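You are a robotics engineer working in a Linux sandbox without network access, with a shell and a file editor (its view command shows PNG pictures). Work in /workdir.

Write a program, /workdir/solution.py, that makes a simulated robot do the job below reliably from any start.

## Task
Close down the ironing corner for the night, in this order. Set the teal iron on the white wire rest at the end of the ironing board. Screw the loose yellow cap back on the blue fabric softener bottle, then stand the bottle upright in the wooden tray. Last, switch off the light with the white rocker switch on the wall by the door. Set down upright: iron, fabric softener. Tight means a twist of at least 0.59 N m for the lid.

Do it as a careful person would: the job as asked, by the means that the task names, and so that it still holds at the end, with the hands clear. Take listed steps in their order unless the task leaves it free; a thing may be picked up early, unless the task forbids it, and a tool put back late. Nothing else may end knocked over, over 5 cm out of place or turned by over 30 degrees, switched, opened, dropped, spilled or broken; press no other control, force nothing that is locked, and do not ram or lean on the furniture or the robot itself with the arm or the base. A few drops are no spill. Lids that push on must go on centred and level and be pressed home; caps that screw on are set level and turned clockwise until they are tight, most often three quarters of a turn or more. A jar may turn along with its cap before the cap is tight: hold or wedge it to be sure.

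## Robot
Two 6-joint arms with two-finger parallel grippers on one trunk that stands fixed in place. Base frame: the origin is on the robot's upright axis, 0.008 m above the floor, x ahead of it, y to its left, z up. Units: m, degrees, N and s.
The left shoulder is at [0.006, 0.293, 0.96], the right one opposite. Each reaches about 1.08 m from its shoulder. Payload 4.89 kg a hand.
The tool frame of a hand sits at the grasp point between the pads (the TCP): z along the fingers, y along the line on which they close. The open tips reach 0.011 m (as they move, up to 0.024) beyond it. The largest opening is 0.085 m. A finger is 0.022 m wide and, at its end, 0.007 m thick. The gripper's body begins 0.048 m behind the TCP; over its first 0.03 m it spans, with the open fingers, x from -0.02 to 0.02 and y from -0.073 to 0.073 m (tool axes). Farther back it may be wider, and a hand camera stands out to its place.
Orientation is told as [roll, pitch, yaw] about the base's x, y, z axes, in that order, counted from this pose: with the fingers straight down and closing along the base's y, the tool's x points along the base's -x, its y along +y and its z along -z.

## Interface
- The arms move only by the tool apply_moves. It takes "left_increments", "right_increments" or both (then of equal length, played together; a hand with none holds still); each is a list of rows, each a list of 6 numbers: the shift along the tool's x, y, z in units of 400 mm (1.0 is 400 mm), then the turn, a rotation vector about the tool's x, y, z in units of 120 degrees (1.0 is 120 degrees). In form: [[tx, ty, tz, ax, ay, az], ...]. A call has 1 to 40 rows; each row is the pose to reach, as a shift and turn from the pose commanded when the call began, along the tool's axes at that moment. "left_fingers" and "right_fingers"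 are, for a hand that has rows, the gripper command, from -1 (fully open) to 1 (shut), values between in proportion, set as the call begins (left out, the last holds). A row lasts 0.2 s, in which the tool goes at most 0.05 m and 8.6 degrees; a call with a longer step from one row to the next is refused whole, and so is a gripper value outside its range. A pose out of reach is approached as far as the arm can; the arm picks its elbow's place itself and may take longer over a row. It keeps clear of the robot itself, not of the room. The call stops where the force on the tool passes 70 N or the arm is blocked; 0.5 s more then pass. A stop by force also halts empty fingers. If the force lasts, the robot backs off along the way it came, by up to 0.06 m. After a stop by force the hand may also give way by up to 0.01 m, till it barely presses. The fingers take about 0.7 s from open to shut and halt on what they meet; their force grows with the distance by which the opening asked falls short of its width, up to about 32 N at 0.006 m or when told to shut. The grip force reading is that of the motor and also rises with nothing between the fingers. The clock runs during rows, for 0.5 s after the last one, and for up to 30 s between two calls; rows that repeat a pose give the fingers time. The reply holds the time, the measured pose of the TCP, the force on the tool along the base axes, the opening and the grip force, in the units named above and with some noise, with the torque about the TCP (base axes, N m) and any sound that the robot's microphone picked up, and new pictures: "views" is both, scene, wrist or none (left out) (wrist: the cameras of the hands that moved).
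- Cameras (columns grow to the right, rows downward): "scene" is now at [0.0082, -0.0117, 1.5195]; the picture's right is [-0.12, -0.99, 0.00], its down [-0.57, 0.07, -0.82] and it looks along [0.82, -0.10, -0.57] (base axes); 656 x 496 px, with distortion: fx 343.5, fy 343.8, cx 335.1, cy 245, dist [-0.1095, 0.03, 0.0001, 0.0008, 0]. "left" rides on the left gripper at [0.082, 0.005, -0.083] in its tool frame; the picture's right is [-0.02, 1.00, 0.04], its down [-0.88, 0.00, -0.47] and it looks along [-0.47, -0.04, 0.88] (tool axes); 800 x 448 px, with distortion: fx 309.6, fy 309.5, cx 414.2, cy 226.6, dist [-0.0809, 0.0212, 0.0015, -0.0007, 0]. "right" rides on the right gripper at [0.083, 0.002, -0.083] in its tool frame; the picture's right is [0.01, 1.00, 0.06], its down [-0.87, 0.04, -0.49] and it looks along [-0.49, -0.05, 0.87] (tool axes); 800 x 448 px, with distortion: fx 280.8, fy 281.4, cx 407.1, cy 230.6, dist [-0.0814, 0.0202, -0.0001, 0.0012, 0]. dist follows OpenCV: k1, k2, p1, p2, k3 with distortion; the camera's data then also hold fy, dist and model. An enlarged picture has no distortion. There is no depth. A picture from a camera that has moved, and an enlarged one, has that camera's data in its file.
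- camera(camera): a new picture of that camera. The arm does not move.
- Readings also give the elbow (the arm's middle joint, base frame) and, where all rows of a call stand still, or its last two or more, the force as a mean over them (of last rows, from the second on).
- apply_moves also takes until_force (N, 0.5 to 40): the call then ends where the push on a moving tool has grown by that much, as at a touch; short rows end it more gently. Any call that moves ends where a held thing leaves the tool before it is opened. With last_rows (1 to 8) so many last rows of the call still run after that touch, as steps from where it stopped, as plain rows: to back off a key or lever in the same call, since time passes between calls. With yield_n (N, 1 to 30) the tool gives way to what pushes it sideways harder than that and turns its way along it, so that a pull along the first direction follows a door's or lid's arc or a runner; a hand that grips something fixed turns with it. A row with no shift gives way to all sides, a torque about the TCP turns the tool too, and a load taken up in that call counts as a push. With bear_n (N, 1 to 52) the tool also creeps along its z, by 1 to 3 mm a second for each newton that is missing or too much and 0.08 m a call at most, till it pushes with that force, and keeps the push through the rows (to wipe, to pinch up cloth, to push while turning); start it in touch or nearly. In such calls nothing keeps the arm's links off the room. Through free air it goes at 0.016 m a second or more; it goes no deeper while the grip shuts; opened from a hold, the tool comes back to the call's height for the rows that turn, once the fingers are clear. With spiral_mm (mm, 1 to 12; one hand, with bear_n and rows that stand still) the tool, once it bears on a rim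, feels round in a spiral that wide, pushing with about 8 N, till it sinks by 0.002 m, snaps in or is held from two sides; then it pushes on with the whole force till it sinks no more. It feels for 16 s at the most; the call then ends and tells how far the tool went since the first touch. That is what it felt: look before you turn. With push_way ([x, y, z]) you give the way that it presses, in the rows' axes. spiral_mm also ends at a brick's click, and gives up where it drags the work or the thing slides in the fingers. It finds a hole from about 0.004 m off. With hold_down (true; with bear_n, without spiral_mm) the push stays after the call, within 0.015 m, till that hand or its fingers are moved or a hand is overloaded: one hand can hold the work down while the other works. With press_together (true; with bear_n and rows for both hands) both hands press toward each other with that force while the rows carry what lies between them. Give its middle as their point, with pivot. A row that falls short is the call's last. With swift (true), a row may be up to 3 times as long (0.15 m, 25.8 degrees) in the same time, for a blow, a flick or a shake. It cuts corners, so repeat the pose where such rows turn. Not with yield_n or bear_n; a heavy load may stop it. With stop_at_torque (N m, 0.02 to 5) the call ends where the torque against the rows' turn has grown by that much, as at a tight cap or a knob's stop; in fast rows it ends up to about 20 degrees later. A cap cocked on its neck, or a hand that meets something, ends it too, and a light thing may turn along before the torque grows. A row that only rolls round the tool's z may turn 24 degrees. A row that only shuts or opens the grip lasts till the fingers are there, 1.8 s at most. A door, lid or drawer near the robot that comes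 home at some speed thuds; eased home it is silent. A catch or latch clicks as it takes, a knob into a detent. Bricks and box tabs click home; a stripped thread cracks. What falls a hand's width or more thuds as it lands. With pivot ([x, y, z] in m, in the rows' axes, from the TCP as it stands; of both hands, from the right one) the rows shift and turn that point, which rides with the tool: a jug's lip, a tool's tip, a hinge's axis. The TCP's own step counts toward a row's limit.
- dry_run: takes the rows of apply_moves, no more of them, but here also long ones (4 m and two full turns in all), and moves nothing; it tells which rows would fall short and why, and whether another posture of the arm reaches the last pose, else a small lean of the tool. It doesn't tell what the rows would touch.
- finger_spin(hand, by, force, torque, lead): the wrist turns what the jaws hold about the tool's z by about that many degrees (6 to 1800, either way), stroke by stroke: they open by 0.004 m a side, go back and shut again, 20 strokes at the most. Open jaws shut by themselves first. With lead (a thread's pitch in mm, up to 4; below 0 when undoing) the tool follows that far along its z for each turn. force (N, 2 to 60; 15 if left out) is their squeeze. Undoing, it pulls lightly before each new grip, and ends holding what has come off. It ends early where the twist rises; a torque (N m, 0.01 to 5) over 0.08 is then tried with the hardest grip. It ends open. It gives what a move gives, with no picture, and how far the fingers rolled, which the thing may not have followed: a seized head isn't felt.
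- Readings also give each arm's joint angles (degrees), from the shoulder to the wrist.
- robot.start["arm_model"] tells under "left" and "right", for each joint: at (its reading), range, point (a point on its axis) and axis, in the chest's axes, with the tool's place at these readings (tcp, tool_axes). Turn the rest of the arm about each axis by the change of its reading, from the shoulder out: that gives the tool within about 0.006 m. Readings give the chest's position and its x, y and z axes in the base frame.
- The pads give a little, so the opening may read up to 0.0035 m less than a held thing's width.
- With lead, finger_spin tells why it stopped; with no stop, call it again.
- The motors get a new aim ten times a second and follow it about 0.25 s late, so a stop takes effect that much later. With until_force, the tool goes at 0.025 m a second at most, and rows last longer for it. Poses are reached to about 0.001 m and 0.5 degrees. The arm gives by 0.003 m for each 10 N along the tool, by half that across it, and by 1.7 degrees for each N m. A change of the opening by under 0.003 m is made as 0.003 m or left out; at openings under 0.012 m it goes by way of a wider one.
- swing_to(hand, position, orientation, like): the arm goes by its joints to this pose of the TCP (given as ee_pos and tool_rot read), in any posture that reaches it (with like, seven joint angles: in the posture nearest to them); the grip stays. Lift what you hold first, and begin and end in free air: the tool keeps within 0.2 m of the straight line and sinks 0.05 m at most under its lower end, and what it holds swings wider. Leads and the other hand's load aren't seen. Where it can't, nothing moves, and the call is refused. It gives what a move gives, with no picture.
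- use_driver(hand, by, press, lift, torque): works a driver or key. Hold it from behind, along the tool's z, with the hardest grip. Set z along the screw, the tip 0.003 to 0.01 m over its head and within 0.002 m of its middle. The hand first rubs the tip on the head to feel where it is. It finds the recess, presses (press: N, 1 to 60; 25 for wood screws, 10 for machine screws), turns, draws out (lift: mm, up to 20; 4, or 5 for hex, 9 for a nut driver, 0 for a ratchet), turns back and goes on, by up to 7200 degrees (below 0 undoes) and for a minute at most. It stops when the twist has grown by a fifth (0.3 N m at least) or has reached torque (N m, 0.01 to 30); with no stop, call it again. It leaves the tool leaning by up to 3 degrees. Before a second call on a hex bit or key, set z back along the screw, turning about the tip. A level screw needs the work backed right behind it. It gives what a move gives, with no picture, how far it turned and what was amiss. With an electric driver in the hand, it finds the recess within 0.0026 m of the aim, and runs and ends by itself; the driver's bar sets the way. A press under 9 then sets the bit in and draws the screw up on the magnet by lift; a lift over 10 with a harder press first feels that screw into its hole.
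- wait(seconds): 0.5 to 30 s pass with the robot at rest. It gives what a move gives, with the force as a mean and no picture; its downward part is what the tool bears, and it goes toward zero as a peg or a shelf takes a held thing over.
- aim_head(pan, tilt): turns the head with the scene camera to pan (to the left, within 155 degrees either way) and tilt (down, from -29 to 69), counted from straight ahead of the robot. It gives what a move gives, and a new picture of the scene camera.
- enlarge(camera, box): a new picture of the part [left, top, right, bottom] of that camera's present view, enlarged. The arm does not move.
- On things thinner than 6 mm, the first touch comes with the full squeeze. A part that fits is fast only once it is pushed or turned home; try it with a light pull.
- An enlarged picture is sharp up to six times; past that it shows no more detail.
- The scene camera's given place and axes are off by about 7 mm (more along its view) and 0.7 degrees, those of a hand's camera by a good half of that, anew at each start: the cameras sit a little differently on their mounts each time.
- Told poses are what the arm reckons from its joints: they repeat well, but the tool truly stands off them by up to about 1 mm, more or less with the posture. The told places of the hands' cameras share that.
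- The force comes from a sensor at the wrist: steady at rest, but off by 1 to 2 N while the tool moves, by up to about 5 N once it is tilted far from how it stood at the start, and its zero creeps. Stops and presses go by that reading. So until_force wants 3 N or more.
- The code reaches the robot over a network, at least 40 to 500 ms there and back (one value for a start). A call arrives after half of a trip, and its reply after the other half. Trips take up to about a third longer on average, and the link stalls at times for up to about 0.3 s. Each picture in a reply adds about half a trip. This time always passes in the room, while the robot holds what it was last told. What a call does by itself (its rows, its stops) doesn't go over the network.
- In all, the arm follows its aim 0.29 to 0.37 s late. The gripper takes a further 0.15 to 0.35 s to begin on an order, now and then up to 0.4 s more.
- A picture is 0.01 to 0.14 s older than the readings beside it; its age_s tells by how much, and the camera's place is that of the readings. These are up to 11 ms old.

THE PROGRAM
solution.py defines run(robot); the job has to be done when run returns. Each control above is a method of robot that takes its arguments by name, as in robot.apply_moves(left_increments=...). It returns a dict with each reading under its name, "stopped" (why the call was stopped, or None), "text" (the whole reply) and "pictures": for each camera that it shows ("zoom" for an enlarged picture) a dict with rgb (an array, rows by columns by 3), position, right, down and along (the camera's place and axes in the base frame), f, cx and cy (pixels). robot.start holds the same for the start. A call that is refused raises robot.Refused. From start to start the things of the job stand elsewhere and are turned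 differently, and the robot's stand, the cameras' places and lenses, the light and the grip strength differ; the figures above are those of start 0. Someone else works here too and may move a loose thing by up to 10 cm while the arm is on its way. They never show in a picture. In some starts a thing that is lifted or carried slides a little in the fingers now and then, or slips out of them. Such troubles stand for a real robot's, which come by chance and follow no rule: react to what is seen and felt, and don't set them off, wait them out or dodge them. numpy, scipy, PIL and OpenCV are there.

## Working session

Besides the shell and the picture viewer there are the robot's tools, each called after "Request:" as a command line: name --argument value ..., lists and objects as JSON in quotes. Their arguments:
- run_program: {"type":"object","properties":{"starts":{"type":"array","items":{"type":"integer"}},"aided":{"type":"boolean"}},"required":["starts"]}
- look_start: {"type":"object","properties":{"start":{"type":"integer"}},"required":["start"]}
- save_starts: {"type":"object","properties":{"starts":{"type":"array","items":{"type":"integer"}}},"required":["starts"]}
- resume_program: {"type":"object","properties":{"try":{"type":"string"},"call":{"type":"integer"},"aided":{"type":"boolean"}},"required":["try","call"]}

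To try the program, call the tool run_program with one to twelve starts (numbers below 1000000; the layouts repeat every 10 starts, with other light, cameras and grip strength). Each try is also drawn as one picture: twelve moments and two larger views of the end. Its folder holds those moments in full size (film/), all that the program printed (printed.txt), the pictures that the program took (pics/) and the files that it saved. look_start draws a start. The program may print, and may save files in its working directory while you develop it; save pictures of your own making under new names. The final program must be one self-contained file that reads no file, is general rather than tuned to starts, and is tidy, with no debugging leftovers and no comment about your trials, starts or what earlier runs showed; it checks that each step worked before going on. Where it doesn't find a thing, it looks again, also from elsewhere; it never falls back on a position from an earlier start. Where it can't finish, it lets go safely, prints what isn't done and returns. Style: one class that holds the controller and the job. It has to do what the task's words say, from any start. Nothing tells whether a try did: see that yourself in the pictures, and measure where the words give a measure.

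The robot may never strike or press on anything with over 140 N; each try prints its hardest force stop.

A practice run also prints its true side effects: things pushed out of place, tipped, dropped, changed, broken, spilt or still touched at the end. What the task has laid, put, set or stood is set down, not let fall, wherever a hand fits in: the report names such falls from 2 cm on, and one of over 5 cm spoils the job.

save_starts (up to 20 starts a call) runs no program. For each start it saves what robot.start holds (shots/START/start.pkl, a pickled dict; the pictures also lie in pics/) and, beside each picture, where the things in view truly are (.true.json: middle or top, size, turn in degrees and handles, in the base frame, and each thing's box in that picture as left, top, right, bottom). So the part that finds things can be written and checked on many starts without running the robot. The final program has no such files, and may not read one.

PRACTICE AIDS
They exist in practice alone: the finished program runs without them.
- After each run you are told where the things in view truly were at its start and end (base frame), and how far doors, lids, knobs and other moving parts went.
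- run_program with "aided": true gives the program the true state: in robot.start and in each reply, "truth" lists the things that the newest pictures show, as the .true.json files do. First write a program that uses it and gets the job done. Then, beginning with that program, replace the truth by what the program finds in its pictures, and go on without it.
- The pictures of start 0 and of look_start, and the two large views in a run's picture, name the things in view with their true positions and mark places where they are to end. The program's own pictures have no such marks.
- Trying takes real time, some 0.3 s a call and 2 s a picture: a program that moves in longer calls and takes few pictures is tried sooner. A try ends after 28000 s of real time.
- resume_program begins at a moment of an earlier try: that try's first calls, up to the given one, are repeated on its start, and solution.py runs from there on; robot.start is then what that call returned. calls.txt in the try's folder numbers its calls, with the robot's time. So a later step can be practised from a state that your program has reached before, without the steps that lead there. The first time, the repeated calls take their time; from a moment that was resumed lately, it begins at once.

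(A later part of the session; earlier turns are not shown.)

```bash
cd /workdir; cat parts/3_camera.py parts/4_things.py
```

```text
# ---------------------------------------------------------------- pictures

def colour_masks(rgb):
    """Which pixels have each thing's colour, once the picture's cast is taken out."""
    rgb = cv2.GaussianBlur(rgb.astype(np.float32), (0, 0), 0.7)
    coarse = rgb[::4, ::4].reshape(-1, 3) + 1
    pale = coarse[coarse.min(axis=1) >= np.percentile(coarse.min(axis=1), 75)]
    hue, strength, value = cv2.split(cv2.cvtColor(rgb / np.median(pale, axis=0), cv2.COLOR_RGB2HSV))
    chroma = strength * value
    yellow = (hue > 33) & (hue < 66) & (strength > 0.5) & (chroma + strength + np.minimum(hue - 41, 7) / 25 > 1.35)
    return {
        "iron": (hue > 160) & (hue < 204) & (strength > 0.17) & (chroma > 0.1),
        "bottle": (hue >= 204) & (hue < 245) & (strength > 0.45) & (chroma > 0.12),
        "cap": yellow,
        "tray": (hue > 24) & (hue < 50) & (strength > 0.36) & (chroma > 0.22) & ~yellow,
        "dark": (value < 0.3) & (chroma < 0.1),
    }


def make_view(camera, picture):
    """A picture with its lens and its camera's pose (right, down, along)."""
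    told = pose(picture["position"])
    axes = np.column_stack([picture["right"], picture["down"], picture["along"]])
    told[:3, :3] = Rotation.from_matrix(axes).as_matrix()
    rgb = np.ascontiguousarray(picture["rgb"], np.uint8)
    k1, k2, p1, p2, k3 = map(float, picture.get("dist", np.zeros(5)))
    squares = np.linspace(0, 4.5, 46)
    widest = squares[np.argmax(np.sqrt(squares) * np.polyval([k3, k2, k1, 1], squares))]
    return {
        "camera": camera,
        "rgb": rgb,
        "grey": np.log(cv2.cvtColor(rgb, cv2.COLOR_RGB2GRAY).astype(np.float32) + 10),
        "masks": colour_masks(rgb),
        "focal": np.array([picture["f"], picture.get("fy", picture["f"])], float),
        "centre": np.array([picture["cx"], picture["cy"]]) - 0.5,
        "lens": (k1, k2, k3, p1, p2, float(widest)),
        "told": told,
        "pose": told,
    }


def project(view, points):
    """Pixels and depths of points; points beside or behind the camera fall far outside."""
    local = (points - view["pose"][:3, 3]) @ view["pose"][:3, :3]
    depth = np.maximum(local[..., 2], 1e-3)
    x, y = local[..., 0] / depth, local[..., 1] / depth
    k1, k2, k3, p1, p2, widest = view["lens"]
    excess = np.sqrt(np.maximum((x * x + y * y) / widest, 1))
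    x, y = x / excess, y / excess
    square = x * x + y * y
    radial = 1 + square * (k1 + square * (k2 + square * k3))
    bent = np.stack([x * radial + 2 * p1 * x * y + p2 * (square + 2 * x * x),
                     y * radial + 2 * p2 * x * y + p1 * (square + 2 * y * y)], axis=-1)
    return bent * excess[..., None] * view["focal"] + view["centre"], depth


def sight_lines(view, pixels):
    """Unit directions of pixels in the camera's own axes."""
    flat = (np.reshape(pixels, (-1, 1, 2)) - view["centre"]) / view["focal"]
    dist = np.take(view["lens"], [0, 1, 3, 4, 2])
    flat = cv2.undistortPointsIter(flat, np.eye(3), dist, None, None, (cv2.TERM_CRITERIA_COUNT, 20, 0))
    return unit(np.column_stack([flat[:, 0], np.ones(len(flat))]))


def in_frame(view, pixels, border=2):
    rows, columns = view["rgb"].shape[:2]
    return np.all((pixels >= border) & (pixels < [columns - 1 - border, rows - 1 - border]), axis=-1)


def brightness(view, points):
    """Log brightness at points of any array shape, and which of them the view covers."""
    pixels = project(view, points)[0]
    return ndimage.map_coordinates(view["grey"], pixels.T[::-1], order=1, mode="nearest").T, in_frame(view, pixels)


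def match_features(views):
    """Features that two views both show: the two views' numbers and the two lines of sight."""
    sift = cv2.SIFT_create(1200, contrastThreshold=0.012)
    found = []
    for number, view in enumerate(views):
        keys, looks = sift.detectAndCompute(cv2.cvtColor(view["rgb"], cv2.COLOR_RGB2GRAY), None)
        if len(keys) > 10:
            lines = sight_lines(view, np.array([key.pt for key in keys]) - 0.25)
            found.append((number, lines, np.sqrt(looks / np.maximum(looks.sum(1, keepdims=True), 1))))
    numbers, lines = [], []
    for (one, lines1, looks1), (other, lines2, looks2) in itertools.combinations(found, 2):
        first, second = views[one]["told"], views[other]["told"]
        base = unit(second[:3, 3] - first[:3, 3])
        rays1, rays2 = lines1 @ first[:3, :3].T, lines2 @ second[:3, :3].T
        alike = looks1 @ looks2.T
        alike[np.abs(unit(np.cross(base, rays1)) @ rays2.T) > 0.06] = 0
        alike[(rays1 @ base)[:, None] < rays2 @ base] = 0
        best = alike.argmax(axis=1)
        runner_up, winner = np.partition(alike, -2, axis=1)[:, -2:].T
        sure = (alike.argmax(axis=0)[best] == np.arange(len(best))) & (1 - winner < 0.5 * (1 - runner_up))
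        if sure.sum() >= 8 and gap(first, second)[0] > 0.08:
            numbers += [(one, other)] * sure.sum()
            lines += zip(lines1[sure], lines2[best[sure]])
    return np.reshape(numbers, (-1, 2)).astype(int), np.reshape(lines, (-1, 2, 3))


def calibrate(views):
    """Corrections of the cameras' mounts that make the lines of sight of shared features meet."""
    numbers, lines = match_features(views)
    focal = np.array([min(view["focal"][0], 600) for view in views])[numbers[:, ::-1]]
    spread = np.array([[shift, shift, 2.5 * shift] + [np.radians(turn)] * 3 for shift, turn in MOUNT_SPREAD.values()])

    def mounts(values):
        return dict(zip(MOUNT_SPREAD, map(twist, values.reshape(-1, 6) * spread)))

    def misses(values, scale):
        mount = mounts(values)
        cameras = np.array([view["told"] @ mount[view["camera"]] for view in views])[numbers]
        rays = np.einsum("nkij,nkj->nki", cameras[..., :3, :3], lines)
        planes = np.cross(np.diff(cameras[..., :3, 3], axis=1), rays)
        noise = 0.4 * norm(norm(planes, axis=2) / focal, axis=1)
        return np.r_[values, softened(np.sum(planes[:, 0] * rays[:, 1], axis=1) / noise, scale)]

    values = np.zeros(spread.size)
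    for scale in (15, 4, 1):
        values = least_squares(misses, values, args=(scale,), max_nfev=12, ftol=1e-5).x
    return mounts(values)


# ---------------------------------------------------------------- the loose things

def loft(*sections):
    """Points (m) of level rings, each given by height, half length, half width (mm) and squareness."""
    return np.concatenate([CIRCLE / norm(CIRCLE, power, axis=1)[:, None] * [length, width, 0] + UP * height
                           for height, length, width, power in sections]) / 1000


def mirrored(*corners):
    """Points (m) of a shape from the corners (mm) of its one side."""
    return np.concatenate([corners, np.multiply(corners, [1, -1, 1])]) / 1000


# Each thing stands on its own x-y plane; x is its long way, on the iron from nose to heel.
COLOURED = {
    "iron": mirrored((-137, 2, 10), (-106, 14, 6), (-32, 33, 4), (14, 43, 4), (79, 51, 4), (134, 54, 7),
                     (140, 53, 42), (136, 27, 68), (40, 30, 75), (-100, 5, 66), (-42, 13, 148), (-31, 13, 148)),
    "bottle": loft((5, 53.5, 30, 2.8), (48, 54.7, 31, 2.8), (87, 50, 30, 2.6), (127, 54, 31, 2.6),
                   (167.5, 55, 31, 2.5), (193.5, 39, 27, 2.2), (237.5, 21, 21, 2)),
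    "cap": loft((0, 24, 24, 2), (34, 24, 24, 2), (36, 22, 22, 2)),
    "tray": loft((0, 121, 79, 40), (27, 121, 79, 40)),
}
SOLID = dict(
    COLOURED,
    iron=np.concatenate([COLOURED["iron"], mirrored((-140, 3, 0), (20, 50, 0), (140, 58, 0), (45, 15, 144), (125, 15, 135))]),
    bottle=np.concatenate([COLOURED["bottle"], loft((266, 25, 25, 2))])[::2],
)
CORE = {"iron": (0.04, 0.025), "bottle": (0.16, 0.028), "cap": (0.018, 0.017), "tray": (0.014, 0.04)}
SEEN, WELL_SEEN = 0.7, 0.82


def lying(thing):
    return 45 < tilt_of(thing["pose"]) < 135


def beyond_hull(points, cloud):
    """How far points lie outside the convex hull of a flat cloud (negative inside)."""
    corners = cloud[cv2.convexHull(cloud.astype(np.float32), returnPoints=False)[:, 0]]
    normals = unit(np.roll(corners, -1, axis=0) - corners) @ [[0, -1], [1, 0]]
    return (points @ normals.T - np.sum(corners * normals, axis=1)).max(axis=1)


def covered(view, points, margin=0.0):
    """Mask of the pixels that the points' convex hull covers, grown by a margin (m)."""
    grown = points[:, None] + margin * np.concatenate([np.eye(3), -np.eye(3)])
    pixels = np.clip(project(view, grown.reshape(-1, 3))[0], -3000, 3000)
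    mask = np.zeros(view["rgb"].shape[:2], np.uint8)
    return cv2.fillConvexPoly(mask, cv2.convexHull(pixels.round().astype(np.int32)), 1) > 0


def hiding(view, name):
    """Mask of the robot's dark parts and of the other things, which may stand before this one."""
    others = np.any([mask for key, mask in view["masks"].items() if key != name], axis=0)
    return cv2.dilate(cv2.erode(others.astype(np.uint8), None, iterations=2), None, iterations=5) > 0


def patch(view, name, points, margin):
    """The thing's colour near the points: its convex hull and the free pixels of its outline."""
    mask = view["masks"][name] & covered(view, points, margin)
    mask = cv2.morphologyEx(mask.astype(np.uint8), cv2.MORPH_OPEN, None)
    if mask.sum() < 40 or project(view, points.mean(axis=0))[1] < 0.05:
        return None
    edge = np.concatenate(cv2.findContours(mask, cv2.RETR_EXTERNAL, cv2.CHAIN_APPROX_NONE)[0])[:, 0]
    hull, hidden = cv2.fillConvexPoly(mask, cv2.convexHull(edge), 1) > 0, hiding(view, name)
    edge = edge[beyond_hull(edge, edge) > -1.3]
    edge = np.concatenate([edge[::len(edge) // 60 + 1], edge[(edge @ CIRCLE[:, :2].T).argmax(axis=0)]])
    edge = edge[in_frame(view, edge) & ~hidden[edge[:, 1], edge[:, 0]]]
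    return {"view": view, "hull": hull, "hidden": hidden, "edge": edge} if len(edge) > 15 else None


def patches(views, name, things, margin):
    points = np.concatenate([apply(thing["pose"], COLOURED[name] * thing["size"]) for thing in things])
    return [found for view in views for found in [patch(view, name, points, margin)] if found]


def agreement(seen, name, thing):
    """How well the patches and the thing's shape cover each other (0 to 1); a glimpse counts little."""
    points, shares, weights = apply(thing["pose"], COLOURED[name] * thing["size"]), [0.0], [0.01]
    for found in seen:
        shape, hull = covered(found["view"], points), found["hull"]
        shares.append((shape & hull).sum() / (shape & ~found["hidden"] | hull).sum())
        weights.append((hull.sum() / max(hull.sum(), shape.sum())) ** 2)
    return np.average(shares, weights=weights)


def likely_spots(views, name, spots):
    """The few spots, best first, over which the views show a thick patch of the thing's colour."""
    height, radius = CORE[name]
    votes = np.zeros(len(spots))
    for view in views:
        pixels, depth = project(view, spots + UP * height)
        shown = in_frame(view, pixels)
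        columns, rows = pixels[shown].round().astype(int).T
        inside = cv2.distanceTransform(view["masks"][name].astype(np.uint8), cv2.DIST_L2, 3)[rows, columns]
        against = (inside == 0) & ~hiding(view, name)[rows, columns]
        votes[shown] += np.minimum(inside * depth[shown] / view["focal"][0] / radius, 1) - 0.3 * against
    for _ in range(3):
        if votes.max() > 0.5:
            near = norm(spots - spots[votes.argmax()], axis=1) < 0.8 * np.ptp(COLOURED[name][:, 0])
            yield spots[near & (votes > 0.8 * votes.max())].mean(axis=0)
            votes[near] = 0


def fit_outline(seen, name, start, scale, shift=0.005, rise=0.0, tilt=0.0, turn=0.05, grow=0.0, stretch=0.0):
    """The pose and size that bring the thing's shape onto the patches' outlines.

    The last arguments tell how far each of them may differ from the start's.
    """
    spread = [shift, shift, rise, tilt, tilt, turn, grow, stretch, stretch]
    if name == "cap" and not lying(start):
        spread[5] = 0
    steps = np.diag(spread)[np.flatnonzero(spread)]
    origin = start["pose"][:3, 3]

    def state(values):
        change = values @ steps
        return {"pose": shifted(twist(change) @ shifted(start["pose"], -origin), origin),
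                "size": start["size"] * (1 + change[6] + np.r_[change[7:], 0])}

    def misses(values):
        thing, result = state(values), [values]
        points = apply(thing["pose"], COLOURED[name] * thing["size"])
        for found in seen:
            pixels, depth = project(found["view"], points)
            pixel = depth.mean() / found["view"]["focal"][0]
            noise = np.hypot(0.002 if found["view"]["camera"] == "scene" else 0.001, 0.7 * pixel)
            result.append(0.3 * softened((beyond_hull(found["edge"], pixels) + 0.7) * pixel / noise, scale))
        return np.concatenate(result)

    return state(least_squares(misses, np.zeros(len(steps)), max_nfev=20, ftol=1e-4).x)


def rated(views, name, thing):
    return dict(thing, match=agreement(patches(views, name, [thing], CORE[name][1]), name, thing))


def best_match(things):
    return max(things, key=lambda thing: thing["match"], default={"match": 0.0})


def match_thing(views, name, starts, **spread):
    """The best fit from these starts, rated by how well the views bear it out."""
    seen = patches(views, name, starts, 1.5 * CORE[name][1])
    fits = [fit_outline(seen, name, start, 8, **dict(spread, grow=0, stretch=0)) for start in starts]
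    thing = max(fits, key=lambda fit: agreement(seen, name, fit))
    for margin, scale in ((0.015, 3), (0.006, 1.5)):
        seen = patches(views, name, [thing], margin)
        thing = fit_outline(seen, name, dict(thing, size=starts[0]["size"]), scale, **spread)
    return rated(views, name, thing)


def find_thing(views, name, spots, size, **spread):
    """The best fit of the thing standing over one of the spots."""
    turns = {"iron": range(0, 360, 45), "cap": [0]}.get(name, range(0, 180, 45))
    fits = []
    for spot in likely_spots(views, name, spots):
        if best_match(fits)["match"] < WELL_SEEN:
            starts = [{"pose": pose(spot, turn), "size": size} for turn in turns]
            fits.append(match_thing(views, name, starts, shift=0.05, turn=1.0, **spread))
    return best_match(fits)
```

```bash
cd /workdir; cat parts/5_fixtures.py
```

```text
# ---------------------------------------------------------------- the wire rest and the switch

def stroke(start, end, light, dark):
    """Pairs of a light and a dark point along a line, each so far to its left (all in mm)."""
    way = np.subtract(end, start)
    line, left = np.linspace(start, end, int(norm(way) / 4) + 1), unit(np.array([-way[1], way[0]]))
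    return np.stack([line + light * left, line + dark * left], axis=1) @ np.eye(2, 3) / 1000


def panel(half_width, half_height):
    corners = np.multiply([(1, 1), (-1, 1), (-1, -1), (1, -1), (1, 1)], (half_width, half_height))
    return np.concatenate([stroke(start, end, step, -step)
                           for start, end in zip(corners, corners[1:]) for step in (1, 2.5, 5)])


WIRES = ([((-61, -120), (-61, 120))] + [((-55, y), (55, y)) for y in (-100, -33, 33, 100)]
         + [((-35, 143 * side), (55, 150 * side)) for side in (-1, 1)])
REST_PATTERN = np.concatenate([stroke(start, end, 0, side) for start, end in WIRES for side in (-8, -4, 4, 8)])
ROCKER_FACE = 0.008
SWITCH_PATTERN = np.concatenate([panel(35, 57)] + 2 * [panel(8, 14) + ROCKER_FACE * UP])


def search_pattern(views, pattern, planes, half_size, turns):
    """The pose, in one of the planes and at one of the turns, at which the views show the pattern best."""
    step, best = 0.003, (-np.inf, None)
    grid = np.mgrid[-half_size[0]:half_size[0]:step, -half_size[1]:half_size[1]:step, 0:1].T[0].astype(np.float32)
    middle = int(norm(pattern, axis=-1).max() / step) + 2
    for plane in planes:
        relief = np.zeros(grid.shape[:2], np.float32)
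        for view in views:
            grey, shown = brightness(view, apply(plane, grid))
            relief += np.tanh((grey - cv2.GaussianBlur(grey, (0, 0), 2)) / 0.03) * shown
        for turn in turns:
            kernel = np.zeros((2 * middle + 1,) * 2, np.float32)
            cells = np.round(apply(pose(heading=turn), pattern) / step).astype(int) + middle
            np.add.at(kernel, (cells[..., 1], cells[..., 0]), [1, -1])
            _, score, _, (column, row) = cv2.minMaxLoc(cv2.filter2D(relief, -1, kernel))
            if score > best[0]:
                best = score, plane @ pose(grid[row, column], turn)
    return best[1]


def fit_pattern(views, pattern, start, turn=0.0):
    """The pattern's exact pose near the start, or None unless it is clearly seen from two places."""
    def placed(values):
        return shifted(start @ pose(heading=turn * values[3]), 0.004 * values[:3])

    def contrast(view, values, soft):
        grey, shown = brightness(view, apply(placed(values), pattern))
        return np.mean(np.tanh((grey[:, 0] - grey[:, 1]) / soft) * shown[:, 0])

    values = minimize(lambda values: -sum(contrast(view, values, 0.2) for view in views), np.zeros(4),
                      method="Nelder-Mead", options={"initial_simplex": np.eye(5, 4), "xatol": 0.03, "maxfev": 200}).x
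    eyes = [view["pose"][:3, 3] for view in views if contrast(view, values, 0.05) > 0.45]
    return placed(values) if eyes and norm(np.ptp(eyes, axis=0)) > 0.08 else None
```

```bash
cd /workdir; cat parts/6_job.py
```

```text
# ---------------------------------------------------------------- the job

# Hand poses as position, heading and pitch; the last of each hand is where it waits.
LOOKOUTS = {
    "left": [((0.42, 0.25, 1.30), -70, 85), ((0.48, 0.14, 1.29), 60, 80), ((0.48, 0.26, 1.30), 135, 95),
             ((0.50, 0.28, 1.29), -10, 55), ((0.33, 0.32, 1.45), 0, 90)],
    "right": [((0.36, -0.16, 1.31), 45, 80), ((0.36, -0.10, 1.31), 150, 90), ((0.42, -0.04, 1.30), 55, 55),
              ((0.35, -0.13, 1.34), -50, 85), ((0.32, -0.22, 1.46), -10, 75)],
}
PARKED = {hand: hand_pose(*places[-1]) for hand, places in LOOKOUTS.items()}
WORKSPACE = np.mgrid[0.2:1.2:0.02, -0.7:0.8:0.02, 0.75:1.02:0.02].reshape(3, -1).T

# The board's frame lies over the middle of the rest, level with the board's top, with x along the board.
BOARD_BOXES = [((0.06, -0.19, -0.04), (1.2, 0.19, 0)), ((-0.065, -0.155, -0.03), (0.06, 0.155, -0.019))]
WALL_BOXES = [((-3, -3, -1), (3, 3, 0.003)), ((-3, -3, -1), (-0.1, 3, 0.025)), ((-3, 0.2, -1), (-0.22, 0.36, 0.08))]
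BOARD_SPOTS = np.mgrid[-0.06:1.2:0.01, -0.2:0.21:0.01, 0:1].reshape(3, -1).T
REST_DROP, WIRE_DROP, TRAY_FLOOR, NECK_TOP, CAP_SEAT = 0.019, 0.021, 0.006, 0.263, 0.231

GRIP_WIDTH = {"iron": 0.029, "bottle": 0.046, "cap": 0.049, "body": 0.064}
CARRY_HEIGHTS = {0.02: 0, 0.047: 0.4, 0.07: 5, 0.19: 7, 0.29: 8}
TRAVEL_HEIGHTS = {0.36: 0, 0.44: 0.4, 0.28: 0.8, 0: 1.2}
STAND_OFF = 0.1
BLOCKED = 100.0


class IroningCorner:
    """Controls the robot and closes down the ironing corner."""

    def __init__(self, robot):
        self.robot = robot
        self.state = robot.start
        self.aim = {hand: self.measured(hand) for hand in HANDS}
        self.held = {hand: None for hand in HANDS}
        self.mounts = {camera: np.eye(4) for camera in MOUNT_SPREAD}
        self.boxes = [(np.eye(4), (-0.08, -0.1, 0), (0.1, 0.1, 1.62))]
        self.walls = [(np.eye(4), (-1, -2, 0), (-0.35, 2, 3))]
        self.things = {}
        self.snags = {hand: [] for hand in HANDS}
        self.board = self.switch = self.head_view = None
        self.surveys = 0
        self.cap_tight = self.light_off = False
        self.survey_views = [self.view_of(camera, picture) for camera, picture in robot.start["pictures"].items()]

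    # ------------------------------------------------------------ moving

    def call(self, control, **arguments):
        reply = getattr(self.robot, control)(**arguments)
        if "left_ee_pos" in reply:
            self.state = reply
        return reply

    def measured(self, hand):
        turn = Rotation.from_euler("xyz", self.state[hand + "_tool_rot"], degrees=True)
        return twist(np.r_[self.state[hand + "_ee_pos"], turn.as_rotvec()]) @ pose(nod=180)

    def width(self, hand):
        return self.state[hand + "_grip_width"]

    def settle(self, hand):
        """Lets the arm come to rest and takes the commanded pose anew from the readings."""
        self.call("wait", seconds=0.5)
        self.aim[hand] = self.measured(hand)

    def play(self, hand, tools, **options):
        """Goes through the tool poses; gives the reason if the robot stopped early."""
        for part in np.array_split(tools, (len(tools) + 21) // 22):
            steps = inv(self.aim[hand]) @ part
            turns = Rotation.from_matrix(steps[:, :3, :3]).as_rotvec(degrees=True)
            rows = np.column_stack([steps[:, :3, 3] / 0.4, turns / 120]).round(6).tolist()
            stopped = self.call("apply_moves", **{hand + "_increments": rows}, **options)["stopped"]
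            self.aim[hand] = part[-1]
            distance, angle = gap(self.aim[hand], self.measured(hand))
            if stopped or "bear_n" in options:
                self.settle(hand)
                return stopped
            if distance > 0.012 or angle > 6:
                self.settle(hand)
                self.snags[hand].append(part[-1])
                raise RuntimeError(f"the {hand} arm fell short")
        return None

    def move(self, hand, *corners):
        """Moves through free air; a heavy load goes slowly enough to stop where it touches."""
        for corner in corners:
            if not np.allclose(corner, self.aim[hand], atol=3e-4):
                held = self.held[hand]
                guard = {"until_force": 5} if held and held["weight"] else {}
                stopped = self.play(hand, leg(hand, self.aim[hand], corner, 0.015 if held else 0.03), **guard)
                self.check_hold(hand)
                if stopped:
                    self.snags[hand].append(self.aim[hand])
                    raise RuntimeError(f"the {hand} arm stopped ({stopped})")

    def feel(self, hand, goal, force):
        """Moves slowly toward the goal; tells whether it met something on the way."""
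        return bool(self.play(hand, leg(hand, self.aim[hand], goal, 0.004), until_force=force))

    def grip(self, hand, opening):
        self.play(hand, np.array([self.aim[hand]] * 2), **{hand + "_fingers": 1 - 2 * opening / FULL_OPENING})

    def load(self, hand):
        """The weight that hangs on a hand which holds something."""
        return self.held[hand]["tare"] - self.state[hand + "_ft_force"][2]

    def check_hold(self, hand):
        held = self.held[hand]
        if held:
            self.things[held["name"]]["pose"] = self.aim[hand] @ held["pose"]
            if self.width(hand) < 0.5 * held["width"]:
                self.held[hand] = None
                raise RuntimeError(f"the {held['name']} slipped out of the fingers")
            if held["weight"] and self.load(hand) < 0.4 * held["weight"]:
                raise RuntimeError(f"the {held['name']} no longer hangs in the fingers")

    # ------------------------------------------------------------ planning

    def balls(self, hand, tools, opening):
        """Joint angles, and centres and radii of the balls that wrap the arm, for a stack of tool poses."""
        joints, corners = arm_posture(hand, tools)
        (links, link_radii), (fingers, finger_radii) = link_balls(corners), hand_balls(opening)
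        return joints, np.concatenate([links, apply(tools, fingers)], axis=1), np.r_[link_radii, finger_radii]

    def body(self, name):
        return SOLID[name] * self.things[name]["size"]

    def crowding(self, points, radii, ignore, boxes=(), placed=None):
        """For each thing and box, the cost of each set of balls being near it; placed supposes other poses."""
        poses = {name: thing["pose"] for name, thing in self.things.items()} | (placed or {})
        distances = [body_distance(apply(inv(poses[name]), points), self.body(name)) for name in poses if name not in ignore]
        distances += [box_distance(apply(inv(frame), points), low, high) for frame, low, high in boxes]
        return [tightness((distance - radii).min(axis=-1)) for distance in distances]

    def troubles(self, hand, tools, ignore=None, other=None, placed=None):
        """What each tool pose costs, a row for the arm's posture and for each obstacle to the arm or its load."""
        held = self.held[hand]
        joints, centres, radii = self.balls(hand, tools, self.width(hand))
        spare = np.minimum(joints - JOINT_RANGE[0], JOINT_RANGE[1] - joints).min(axis=1)
        rows = [2 * np.maximum(1 - spare / 25, 0) ** 2 + BLOCKED * (spare < 0)]
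        rows += [10.0 * (norm((tools - snag) * [1, 1, 1, 10], axis=(1, 2)) < 0.4) for snag in self.snags[hand]]
        rows += self.crowding(centres, radii, [held["name"] if held else ignore], self.boxes + self.walls, placed)
        if held:
            load = apply(tools @ held["pose"], self.body(held["name"]))
            rows += self.crowding(load, -0.004, [held["name"]], self.walls)
        partner = HANDS[hand == "left"]
        _, others, other_radii = self.balls(partner, (self.aim[partner] if other is None else other)[None], FULL_OPENING)
        apart = (cdist(centres.reshape(-1, 3), others[0]) - other_radii).min(axis=1).reshape(len(tools), -1)
        return np.array(rows + [tightness((apart - radii).min(axis=1))])

    def cost(self, hand, tools, ignore=None, **supposed):
        """How awkward and tight each tool pose is; BLOCKED or more where it can't be."""
        return self.troubles(hand, tools.reshape(-1, 4, 4), ignore, **supposed).sum(axis=0).reshape(tools.shape[:-2])

    def reach_cost(self, hand, tools, name, **supposed):
        """The cost of coming at the named thing along the fingers."""
        return np.max([self.cost(hand, backed(tools, share * STAND_OFF), name, **supposed) for share in (0, 0.5, 1)], axis=0)

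    def route(self, hand, goal):
        """Corners of the best way to a pose: an empty hand goes over the things, a load stays low."""
        start, held = self.aim[hand], self.held[hand]
        level = 0 if self.board is None else self.board[2, 3]
        if held:
            level += start[2, 3] - apply(start @ held["pose"], self.body(held["name"]))[:, 2].min()
        options = []
        for lift, effort in (CARRY_HEIGHTS if held else TRAVEL_HEIGHTS).items():
            first, last = (shifted(end, max(level + lift - end[2, 3], 0) * UP) for end in (start, goal))
            across = leg(hand, first, last, 0.01)
            middle = across[(len(across) - 1) // 2]
            options.append((effort, [first, last, goal]))
            places = [first[:3, 3], last[:3, 3], *(middle[:3, 3] + 0.11 * CIRCLE[::4])]
            options += [(effort + 0.5, [first, shifted(turned, place - turned[:3, 3]), last, goal])
                        for turned in (middle, first, last) for place in places]
        ends = np.array([start, goal])
        at_ends = np.minimum(self.troubles(hand, ends), [np.inf, BLOCKED / 5])
        lowest, best = BLOCKED / 2, None
        for effort, corners in sorted(options, key=lambda option: option[0]):
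            if effort < lowest:
                tools = np.concatenate([leg(hand, *pair, 0.02) for pair in zip([start] + corners, corners)])
                excused = (at_ends[:, None] * (cdist(tools[:, :3, 3], ends[:, :3, 3]) < 0.06)).max(axis=2)
                effort += np.maximum(self.troubles(hand, tools) - excused, 0).sum(axis=0).max()
                if effort < lowest:
                    lowest, best = effort, corners
        if best is None:
            raise RuntimeError(f"the {hand} arm has no free way")
        return best

    def travel(self, hand, goal):
        if not np.allclose(goal, self.aim[hand], atol=0.005):
            self.move(hand, *self.route(hand, goal))

    def grasps(self, name):
        """Tool poses, in the thing's frame, by which it can be carried, and how much each is disliked."""
        scale = self.things[name]["size"][2]
        if name == "iron":
            heading, pitch, lean = combinations((0, 180), (75, 90, 105, 120), (-24, -12, 0, 12, 24))
            return hand_pose(np.array([0.01, 0, 0.124]) * scale, heading, pitch, lean), abs(pitch - 90) / 20 + abs(lean) / 8
        if name == "bottle":
            heading, pitch = combinations(range(0, 360, 15), (35, 50, 70, 90))
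            return hand_pose(0.248 * scale * UP, heading, pitch), abs(pitch - 70) / 100
        heading, = combinations(range(0, 360, 15))
        return hand_pose(0.026 * scale * UP, heading), 0 * heading

    def holds(self):
        """Tool poses, in the bottle's frame, that hold its body across its flat sides."""
        heading, pitch = combinations((0, 180), (20, 30, 40))
        return pose(heading=heading) @ hand_pose(np.array([-0.018, 0, 0.145]) * self.things["bottle"]["size"], 0, pitch)

    def goal_costs(self, name, hand, grasps, goals, dislikes):
        """For each goal and each grasp, the cost of putting the thing there."""
        crowded = sum(self.crowding(apply(goals, self.body(name)), -0.004, [name, "tray"], self.walls))
        places = goals[:, None] @ grasps
        return (dislikes + crowded)[:, None] + (wrist_roll(hand, places) / 150) ** 2 + self.reach_cost(hand, places, name)

    def plan_move(self, name, goals, dislikes):
        """The hand, the grasp and the goal with which the thing is best moved."""
        grasps, awkward = self.grasps(name)
        picks, places = self.things[name]["pose"] @ grasps, goals[:, None] @ grasps
        totals = [awkward + self.reach_cost(hand, picks, name) + self.goal_costs(name, hand, grasps, goals, dislikes)
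                  + abs(wrist_roll(hand, places) - wrist_roll(hand, picks)) / 200 for hand in HANDS]
        hand, goal, grasp = np.unravel_index(np.argmin(totals), np.shape(totals))
        if np.min(totals) >= BLOCKED:
            raise RuntimeError(f"no hand can bring the {name} to its place")
        return HANDS[hand], grasps[grasp], goals[goal]

    def capping_costs(self, spots):
        """For each pose of the bottle and each hold of the right hand, the cost of capping it there."""
        scale = self.things["bottle"]["size"][2]
        holds = spots[:, None] @ self.holds()
        necks = apply(spots, (CAP_SEAT + 0.026) * scale * UP)
        rough = (self.reach_cost("right", holds, "bottle")
                 + self.reach_cost("left", hand_pose(necks, 0), "bottle")[:, None]
                 + sum(self.crowding(apply(spots, self.body("bottle")), -0.004, ["bottle"]))[:, None])
        costs = np.full(rough.shape, np.inf)
        picks = self.things["cap"]["pose"] @ self.grasps("cap")[0]
        for spot, hold in zip(*np.unravel_index(np.argsort(rough, axis=None), rough.shape)):
            if rough[spot, hold] >= min(costs.min() + 0.5, BLOCKED):
                break
            supposed = {"other": holds[spot, hold], "placed": {"bottle": spots[spot]}}
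            turning = self.cost("left", hand_pose(necks[spot], np.arange(-90, 61, 30)), "bottle", **supposed)
            costs[spot, hold] = rough[spot, hold] + turning.max() + self.reach_cost("left", picks, "cap", **supposed).min()
        return costs

    # ------------------------------------------------------------ looking

    def view_of(self, camera, picture):
        """The picture as a view, with the mount corrected and the arms masked out."""
        view = make_view(camera, picture)
        view["pose"] = view["told"] @ self.mounts[camera]
        arms = np.zeros(view["grey"].shape, np.uint8)
        for hand in HANDS:
            _, centres, radii = self.balls(hand, self.measured(hand)[None], self.width(hand))
            for pixel, depth, radius in zip(*project(view, centres[0]), radii):
                if depth > 2 * radius > 0.08:
                    cv2.circle(arms, tuple(map(int, pixel)), int(radius / depth * view["focal"][0]), 1, -1)
        for name, mask in view["masks"].items():
            mask[arms > 0] = name == "dark"
        if camera == "scene" and "dist" in picture:
            self.head_view = view
        return view

    def look(self, hand):
        self.call("wait", seconds=0.5)
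        return self.view_of(hand, self.call("camera", camera=hand)["pictures"][hand])

    def turn_head(self, pan, tilt):
        return self.view_of("scene", self.call("aim_head", pan=float(pan), tilt=float(tilt))["pictures"]["scene"])
< truncated lines 268-308 >
...the hand takes from different sides."""
        heading, pitch = combinations(range(0, 360, 20), (50, 70))
        centre = self.things[name]["pose"][:3, 3]
        tools = backed(hand_pose([*centre[:2], self.board[2, 3] + 0.24], heading, pitch), 0.14)
        costs, views = self.cost(hand, tools) + abs(wrist_roll(hand, tools)) / 200, []
        costs += (pitch == (70 if name == "bottle" else 50))
        while len(views) < count and costs.min() < BLOCKED:
            best = costs.argmin()
            self.travel(hand, tools[best])
            views.append(self.look(hand))
            costs[np.cos(np.radians(heading - heading[best])) > 0.4] = BLOCKED
        return views

    def scene_changed(self, hand, focus=None):
        """Looks with the hand and the head; tells whether anything has moved or the focus doesn't show."""
        moved = self.observe([self.look(hand), self.overview()], focus)
        return any(moved.values()) or bool(focus) and focus not in moved

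    def search(self, name):
        """Makes sure where a thing is, looking from other sides if the head doesn't see it."""
        if name in self.observe([self.overview()]):
            return
        for hand in HANDS:
            if not self.held[hand]:
                views = self.side_views(hand, name, 3)
                self.travel(hand, PARKED[hand])
                if name in self.observe(views + [self.look(hand), self.turn_head(0, 40)], name):
                    return
        raise RuntimeError(f"the {name} isn't to be seen")

    # ------------------------------------------------------------ handling

    def approach(self, hand, name, grasp):
        """Comes at a thing in stages, with a look at each; tells whether the fingers got round it."""
        self.travel(hand, backed(self.things[name]["pose"] @ grasp, STAND_OFF))
        self.settle(hand)
        if self.scene_changed(hand, name):
            return False
        tool = self.things[name]["pose"] @ grasp
        for distance in (0.055, 0):
            if self.feel(hand, backed(tool, distance), 6) or self.scene_changed(hand):
                self.move(hand, backed(tool, STAND_OFF))
                return False
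        return True

    def take(self, name, plan, width):
        """Grasps a thing as the plan says, planning anew whenever things have moved; gives the hand and the goal."""
        for _ in range(4):
            hand, grasp, goal = plan()
            if not self.held[partner(hand)]:
                self.travel(partner(hand), PARKED[partner(hand)])
            if self.approach(hand, name, grasp):
                tare = self.state[hand + "_ft_force"][2]
                self.grip(hand, 0)
                if abs(self.width(hand) - width * self.things[name]["size"][1]) < 0.008:
                    self.held[hand] = {"name": name, "pose": inv(grasp), "width": self.width(hand),
                                       "from": self.aim[hand], "tare": tare, "weight": 0.0}
                    return hand, goal
                self.release(hand)
            self.search(name)
        raise RuntimeError(f"the {name} can't be grasped")

    def lift(self, hand):
        """Lifts what the hand holds a little and makes sure that it hangs there."""
        held = self.held[hand]
        held["weight"] = 0.0
        self.move(hand, shifted(self.aim[hand], 0.02 * UP))
        if held["name"] != "cap":
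            self.call("wait", seconds=0.5)
            held["weight"] = max(self.load(hand), 6)
            self.check_hold(hand)

    def set_down(self, hand):
        """Lowers what the hand holds until something bears it, and lets go."""
        held = self.held[hand]
        lowest = apply(self.aim[hand] @ held["pose"], self.body(held["name"]))[:, 2].min()
        depth = lowest - self.stood(held["name"], self.things[held["name"]])["pose"][2, 3] + 0.015
        if not self.feel(hand, shifted(self.aim[hand], -depth * UP), max(self.load(hand) + 1, 4)):
            raise RuntimeError(f"nothing bears the {held['name']}")
        self.release(hand)

    def release(self, hand):
        self.held[hand] = None
        self.grip(hand, FULL_OPENING)
        self.move(hand, backed(self.aim[hand], STAND_OFF))

    def relocate(self, name, goals, hover):
        """Moves a thing to the best of its goals, which are worked out anew as things move."""
        hand, goal = self.take(name, lambda: self.plan_move(name, *goals()), GRIP_WIDTH[name])
        grasp = inv(self.held[hand]["pose"])
        self.lift(hand)
        for _ in range(4):
            self.travel(hand, shifted(goal @ grasp, hover * UP))
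            if not self.scene_changed(hand):
                break
            places, dislikes = goals()
            goal = places[self.goal_costs(name, hand, grasp[None], places, dislikes).argmin()]
        self.set_down(hand)
        self.scene_changed(hand, name)

    def let_go(self, hand):
        """Sets down what the hand holds: right there if the board is free under it, else where it was taken."""
        held = self.held[hand]
        if held and gap(self.aim[hand], held["from"])[0] > 0.008:
            name = held["name"]
            points = apply(self.stood(name, self.things[name])["pose"], self.body(name))
            overhang = box_distance(apply(inv(self.board), points) * [1, 1, 0], *BOARD_BOXES[0]).mean()
            if overhang > 0.005 or sum(self.crowding(points, -0.004, [name])) >= BLOCKED:
                self.lift(hand)
                self.travel(hand, shifted(held["from"], 0.04 * UP))
            self.set_down(hand)
        elif self.width(hand) < 0.08:
            self.release(hand)

    def clear_hands(self):
        """Empties and parks both hands, and has a look at how things stand."""
        for _ in range(4):
            try:
                for hand in sorted(HANDS, key=lambda side: -self.aim[side][2, 3]):
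                    self.let_go(hand)
                    self.travel(hand, PARKED[hand])
                if self.things and not self.light_off:
                    self.observe([self.overview()])
                return
            except (RuntimeError, self.robot.Refused) as trouble:
                print(f"While clearing the hands: {trouble}.")

    # ------------------------------------------------------------ the steps

    def survey(self):
        """Looks round, calibrates the cameras and finds the things, the board and the switch."""
        aside = (0, 1, -1)[self.surveys % 3]
        self.surveys += 1
        views = self.survey_views
        recent = slice(len(views) * (self.surveys > 1), None)
        for hand, places in LOOKOUTS.items():
            for position, heading, pitch in places:
                self.travel(hand, hand_pose(np.add(position, [0, 0.03 * aside, 0]), heading - 20 * abs(aside), pitch - 10 * aside))
                views.append(self.look(hand))
        views.append(self.turn_head(20 * aside, 40))
        self.mounts = calibrate(views)
        for view in views:
            view["pose"] = view["told"] @ self.mounts[view["camera"]]
        found = {}
        for name in COLOURED:
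            sizing = {"stretch": 0.1} if name == "tray" else {"grow": 0.03}
            found[name] = find_thing(views[recent], name, WORKSPACE, np.ones(3), rise=0.05, **sizing)
            if found[name]["match"] < SEEN:
                raise RuntimeError(f"the {name} isn't to be seen")
        foot = np.mean([thing["pose"][:3, 3] for thing in found.values()], axis=0)
        rough = search_pattern(views, REST_PATTERN, [pose((0.65, 0, foot[2] - WIRE_DROP))], (0.55, 0.7), range(0, 360, 3))
        rest = fit_pattern(views, REST_PATTERN, rough, turn=1.5)
        if rest is None or box_distance(apply(inv(rest), foot), *BOARD_BOXES[0]) > 0.05:
            raise RuntimeError("the wire rest isn't to be seen")
        board = shifted(rest, WIRE_DROP * UP)
        facing = board @ pose(heading=0 if inv(board)[1, 3] > 0 else 180)
        walls = [facing @ pose((0, -distance, 0.33), lean=-90) for distance in np.arange(0.2, 0.6, 0.008)]
        rough = search_pattern([view for view in views if view["camera"] != "left"], SWITCH_PATTERN, walls, (0.55, 0.2), [0])
        views.append(self.zoom(apply(rough, SWITCH_PATTERN[:, 0])))
        self.switch = fit_pattern(views, SWITCH_PATTERN, rough)
        if self.switch is None:
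            raise RuntimeError("the switch isn't to be seen")
        self.board, self.things = board, found
        self.boxes += [(board, *box) for box in BOARD_BOXES]
        self.walls += [(self.switch, *box) for box in WALL_BOXES]
        if aside:
            self.turn_head(0, 40)

    def rest_iron(self):
        self.search("iron")
        goals = self.board @ pose((-0.008, 0, -REST_DROP), np.array([-90, 90]))
        self.relocate("iron", lambda: (goals, np.zeros(2)), REST_DROP + 0.02)

    def work_spots(self):
        """Free places on the board where both hands get at the bottle, with their costs."""
        x, y, heading = combinations(np.arange(0.15, 0.5, 0.035), np.arange(-0.105, 0.11, 0.035), range(0, 180, 15))
        spots = self.board @ pose(np.column_stack([x, y, 0 * x]), heading)
        costs = self.capping_costs(spots).min(axis=1)
        best = np.argsort(costs)[:8]
        return np.concatenate([spots[best], spots[best] @ pose(heading=180)]), np.tile(costs[best], 2)

    def plan_hold(self):
        costs = self.capping_costs(self.things["bottle"]["pose"][None])[0]
        if costs.min() >= BLOCKED:
            raise RuntimeError("the hands don't both get at the bottle")
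        return "right", self.holds()[costs.argmin()], None

    def plan_cap(self):
        grasps = self.grasps("cap")[0]
        picks = self.things["cap"]["pose"] @ grasps
        costs = self.reach_cost("left", picks, "cap") + (wrist_roll("left", picks) / 150) ** 2
        if costs.min() >= BLOCKED:
            raise RuntimeError("the left hand doesn't get at the cap")
        return "left", grasps[costs.argmin()], None

    def close_bottle(self):
        self.search("bottle")
        self.search("cap")
        if self.capping_costs(self.things["bottle"]["pose"][None]).min() > self.work_spots()[1].min() + 3:
            self.relocate("bottle", self.work_spots, 0.02)
        self.take("bottle", self.plan_hold, GRIP_WIDTH["body"])
        bottle = match_thing(self.side_views("left", "bottle", 2), "bottle", [self.things["bottle"]], rise=0.002, tilt=0.02)
        if bottle["match"] < SEEN:
            raise RuntimeError("the bottle's neck isn't to be seen")
        self.take("cap", self.plan_cap, GRIP_WIDTH["cap"])
        self.seat_cap("left", apply(bottle["pose"], NECK_TOP * bottle["size"] * UP))
        self.tighten_cap("left")

    def seat_cap(self, hand, mouth):
        """Brings the cap level over the bottle's mouth and feels it down over the neck."""
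        tools = pose(mouth, np.arange(0, 360, 15)) @ inv(self.held[hand]["pose"])
        on_rim = tools[np.argmin(self.cost(hand, shifted(tools, 0.025 * UP)) + (wrist_roll(hand, tools) / 100) ** 2)]
        self.travel(hand, shifted(on_rim, 0.025 * UP))
        for spiral in (6, 11):
            touched = self.feel(hand, shifted(on_rim, -0.042 * UP), 4)
            self.check_hold(hand)
            if on_rim[2, 3] - self.aim[hand][2, 3] < 0.014:
                self.play(hand, np.array([self.aim[hand]] * 5), bear_n=10, spiral_mm=spiral)
            if touched and on_rim[2, 3] - self.aim[hand][2, 3] >= 0.014:
                self.play(hand, np.array([self.aim[hand]] * 10), bear_n=10)
                return
            self.move(hand, shifted(on_rim, 0.025 * UP))
        raise RuntimeError("the cap doesn't go over the neck")

    def tighten_cap(self, hand):
        self.held[hand] = None
        reply = self.call("finger_spin", hand=hand, by=900, force=15, torque=0.8, lead=3)
        self.settle(hand)
        self.release(hand)
        self.cap_tight = "torque asked" in (reply["stopped"] or "")
        if not self.cap_tight:
            raise RuntimeError("the cap doesn't get tight")
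        del self.things["cap"]

    def tray_spots(self):
        x, heading = combinations((0, -0.025, 0.025), (0, 15, -15, 180, 165, 195))
        return self.things["tray"]["pose"] @ pose(np.column_stack([x, 0 * x, 0 * x + TRAY_FLOOR]), heading), 30 * abs(x) + (heading % 180 > 0)

    def stow_bottle(self):
        self.search("tray")
        self.search("bottle")
        self.relocate("bottle", self.tray_spots, 0.047 - TRAY_FLOOR)

    def switch_off(self):
        lit = self.overview()["rgb"].mean()
        hand = "right"
        self.grip(hand, 0)
        for across, down in ((0, 0.009), (0, 0.014), (0, -0.02)):
            turn, pitch = combinations((0, 10, 20, -10), (25, 35))
            tools = hand_pose(apply(self.switch, (across, down, ROCKER_FACE)), yaw_of(self.switch) - 90 + turn, pitch) @ pose((0.011, 0, -0.024))
            out = self.switch[:3, 2]
            tool = tools[np.argmin(self.cost(hand, shifted(tools, 0.08 * out)) + abs(turn) / 30 + pitch / 20)]
            self.travel(hand, shifted(tool, 0.08 * out))
            self.settle(hand)
            self.move(hand, shifted(tool, 0.025 * out))
            self.feel(hand, shifted(tool, -0.02 * out), 12)
            self.move(hand, shifted(tool, 0.08 * out))
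            self.light_off = self.overview()["rgb"].mean() < 0.5 * lit
            if self.light_off:
                break
        self.grip(hand, FULL_OPENING)

    # ------------------------------------------------------------ the whole

    def iron_rests(self):
        x, y, z = apply(inv(self.board), self.things["iron"]["pose"][:3, 3])
        return abs(x) < 0.035 and abs(y) < 0.06 and abs(z + REST_DROP) < 0.008

    def bottle_in_tray(self):
        return self.in_tray(apply(self.things["bottle"]["pose"], self.body("bottle")), 0.004)

    def open_steps(self):
        known = self.board is not None
        steps = [
            ("find the things", known, self.survey),
            ("set the iron on the wire rest", known and self.iron_rests(), self.rest_iron),
            ("screw the cap on the bottle", self.cap_tight, self.close_bottle),
            ("stand the bottle in the tray", known and self.bottle_in_tray(), self.stow_bottle),
            ("switch off the light", self.light_off, self.switch_off),
        ]
        return [(words, step) for words, done, step in steps if not done]

    def run(self):
        for _ in range(8):
            if not self.open_steps():
                break
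            words, step = self.open_steps()[0]
            try:
                step()
            except (RuntimeError, self.robot.Refused) as trouble:
                print(f"Trying to {words}: {trouble}.")
            self.clear_hands()
        left = [words for words, _ in self.open_steps()]
        print("Not done: " + "; ".join(left) + "." if left else "The ironing corner is closed down.")


def run(robot):
    IroningCorner(robot).run()
```

```bash
cd /workdir; sed -n 260,315p parts/6_job.py; cat dev/build.sh; cat dev/t_plan.py; ls dev
```

```text
        return view

    def look(self, hand):
        self.call("wait", seconds=0.5)
        return self.view_of(hand, self.call("camera", camera=hand)["pictures"][hand])

    def turn_head(self, pan, tilt):
        return self.view_of("scene", self.call("aim_head", pan=float(pan), tilt=float(tilt))["pictures"]["scene"])

    def zoom(self, points):
        """An enlarged view of the points from the head."""
        pixels = np.clip(project(self.head_view, points)[0], 20, np.array(self.head_view["grey"].shape[::-1]) - 20)
        box = np.r_[pixels.min(axis=0) - 20, pixels.max(axis=0) + 20].astype(int).tolist()
        return self.view_of("scene", self.call("enlarge", camera="scene", box=box)["pictures"]["zoom"])

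    def overview(self):
        return self.zoom(np.concatenate([apply(thing["pose"], self.body(name)) for name, thing in self.things.items()]))

    def in_tray(self, points, margin):
        tray = self.things["tray"]
        return np.all(np.abs(apply(inv(tray["pose"]), points)[..., :2]) < self.body("tray").max(axis=0)[:2] - margin)

    def stood(self, name, thing):
        """The thing upright on whatever is under it."""
        place, level = thing["pose"][:3, 3], self.board[2, 3]
        if apply(inv(self.board), place)[0] < 0.03:
            level -= REST_DROP
        elif name != "tray" and self.in_tray(place, 0):
            level += TRAY_FLOOR
        return dict(thing, pose=pose((*place[:2], level), yaw_of(thing["pose"])))

    def observe(self, views, focus=None):
        """Brings the things up to date; tells for each one that was seen whether it has moved."""
        moved = {}
        for name in self.things.keys() - {held["name"] for held in self.held.values() if held}:
            known = rated(views, name, self.stood(name, self.things[name]))
            thing = match_thing(views, name, [known])
            if thing["match"] < WELL_SEEN:
                found = find_thing(views, name, apply(self.board, BOARD_SPOTS), known["size"], rise=0.004)
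                if found["match"] > thing["match"] + 0.04:
                    thing = match_thing(views, name, [self.stood(name, found)])
            if thing["match"] > SEEN:
                shift = norm(apply(thing["pose"], SOLID[name]) - apply(known["pose"], SOLID[name]), axis=1).max()
                moved[name] = shift > 0.012 and thing["match"] > known["match"] + 0.08
                self.things[name] = thing if moved[name] or name == focus else known
        return moved

    def side_views(self, hand, name, count):
        """Views of a thing that the hand takes from different sides."""
        heading, pitch = combinations(range(0, 360, 20), (50, 70))
        centre = self.things[name]["pose"][:3, 3]
        tools = backed(hand_pose([*centre[:2], self.board[2, 3] + 0.24], heading, pitch), 0.14)
        costs, views = self.cost(hand, tools) + abs(wrist_roll(hand, tools)) / 200, []
        costs += (pitch == (70 if name == "bottle" else 50))
        while len(views) < count and costs.min() < BLOCKED:
            best = costs.argmin()
#!/bin/bash
cd /workdir
if [ "$1" = final ]; then cat parts/[0-8]*.py > solution.py; else cat parts/[0-8]*.py dev/debug_tail.py $1 > solution.py; fi
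python3 -m py_compile solution.py && wc -l solution.py
# planning only, with a kinematic stand-in for the robot and true poses
exec(open('dev/data.py').read())
class Fake(IroningCorner):
    def __init__(s,start):
        class R: pass
        r=R();r.start=pickle.load(open(f'shots/{start}/start.pkl','rb'));r.Refused=KeyError
        s.w={h:FULL_OPENING for h in HANDS};super().__init__(r);s.rows=0;s.calls=0;s.worst=0;s.start=start
    def measured(s,h): return s.aim[h] if hasattr(s,'aim') else super().measured(h)
    def width(s,h): return s.w[h]
    def call(s,c,**k): return {'stopped':'torque asked','fingers rolled':250}
    def play(s,h,tools,**o):
        al=np.concatenate([s.aim[h][None],tools]);g=np.array([gap(a,b) for a,b in zip(al,al[1:])]).max(0)
        assert g[0]<.05 and g[1]<8.6,g
        q=arm_posture(h,al)[0];assert abs(np.diff(q,axis=0)).max()<30
        s.rows+=len(tools);s.calls+=1;s.aim[h]=tools[-1]
    def grip(s,h,o): s.w[h]=o or s.expect
    def feel(s,h,goal,force):
        s.aim[h]=goal if force in(8,12) else shifted(goal,0.015*UP if force!=4 else .005*UP);return force!=8
    def take(s,name,plan,width):
        s.expect=width;t0=time.time();r=super().take(name,plan,width);s.expect=0;B=inv(s.board)
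        print('  ',name,r[0],Rotation.from_matrix((B@s.aim[r[0]])[:3,:3]).as_euler('ZXY',degrees=True).round(),'from',(B@s.things[name]['pose'])[:2,3],None if r[1] is None else ((B@r[1])[:3,3],round(yaw_of(B@r[1]))),f'{time.time()-t0:.1f}s');return r
    def route(s,h,goal):
        t0=time.time();c=super().route(h,goal)
        tools=np.concatenate([leg(h,*p,.02) for p in zip([s.aim[h]]+c,c)]);k=s.cost(h,tools)
        if k.max()>2.5 or len(c)>3 or time.time()-t0>.5: print('      route',h,bool(s.held[h]),len(c),k[[0,-1]],k.max().round(1),f'{time.time()-t0:.1f}s')
        return c
    def check_scene(s,*a): return 0
    def check_load(s,*a): return 0
    def observe(s,*a): return {}
    def look(s,h): return None
    def overview(s): s.lit=getattr(s,'lit',1000)/10;return {'rgb':np.array([s.lit])}
    def survey(s):
        for hand, places in LOOKOUTS.items():
            for p in places: s.travel(hand,hand_pose(*p))
        T=pickle.load(open(f'runs/010_start{s.start%10}/pics.pkl','rb'))[1];s.board=true_board(T)
        for n,k in {'iron':'iron','bottle':'fabric softener','cap':'lid','tray':'guest amenity tray'}.items():
            t=T[k];s.things[n]={'pose':pose(t.get('centre',t.get('top'))[:2]+[s.board[2,3]],t['yaw']),'size':np.ones(3)}
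        s.switch=pose(T['laundry light switch']['pivot'],yaw_of(s.board),-90)@pose([0,0,-.004])
        s.boxes += [(s.board, *box) for box in BOARD_BOXES];s.walls += [(s.switch, *box) for box in WALL_BOXES]
match_thing=lambda v,n,st,sp:st[0]
if __name__=='__main__':
  for st in map(int,sys.argv[1:]):
    print(st);t0=time.time();f=Fake(st);f.run();print('rows',f.rows,'calls',f.calls,round(time.time()-t0))
ba2.py
ba_test.py
base0.py
build.sh
carve.pkl
data.py
debug_tail.py
edges.pkl
hook_truth.py
mont.py
mounts.pkl
pairs0.pkl
pairs1.pkl
pairs10.pkl
pairs11.pkl
pairs2.pkl
pairs3.pkl
pairs4.pkl
pairs5.pkl
pairs6.pkl
pairs7.pkl
pairs8.pkl
pairs9.pkl
pre.py
probe_dry.py
show.py
slides.py
t_cal.py
t_cal2.py
t_carve.py
t_col.py
t_find.py
t_mask.py
t_plan.py
t_rest.py
t_shape.py
t_shape2.py
util.py
```

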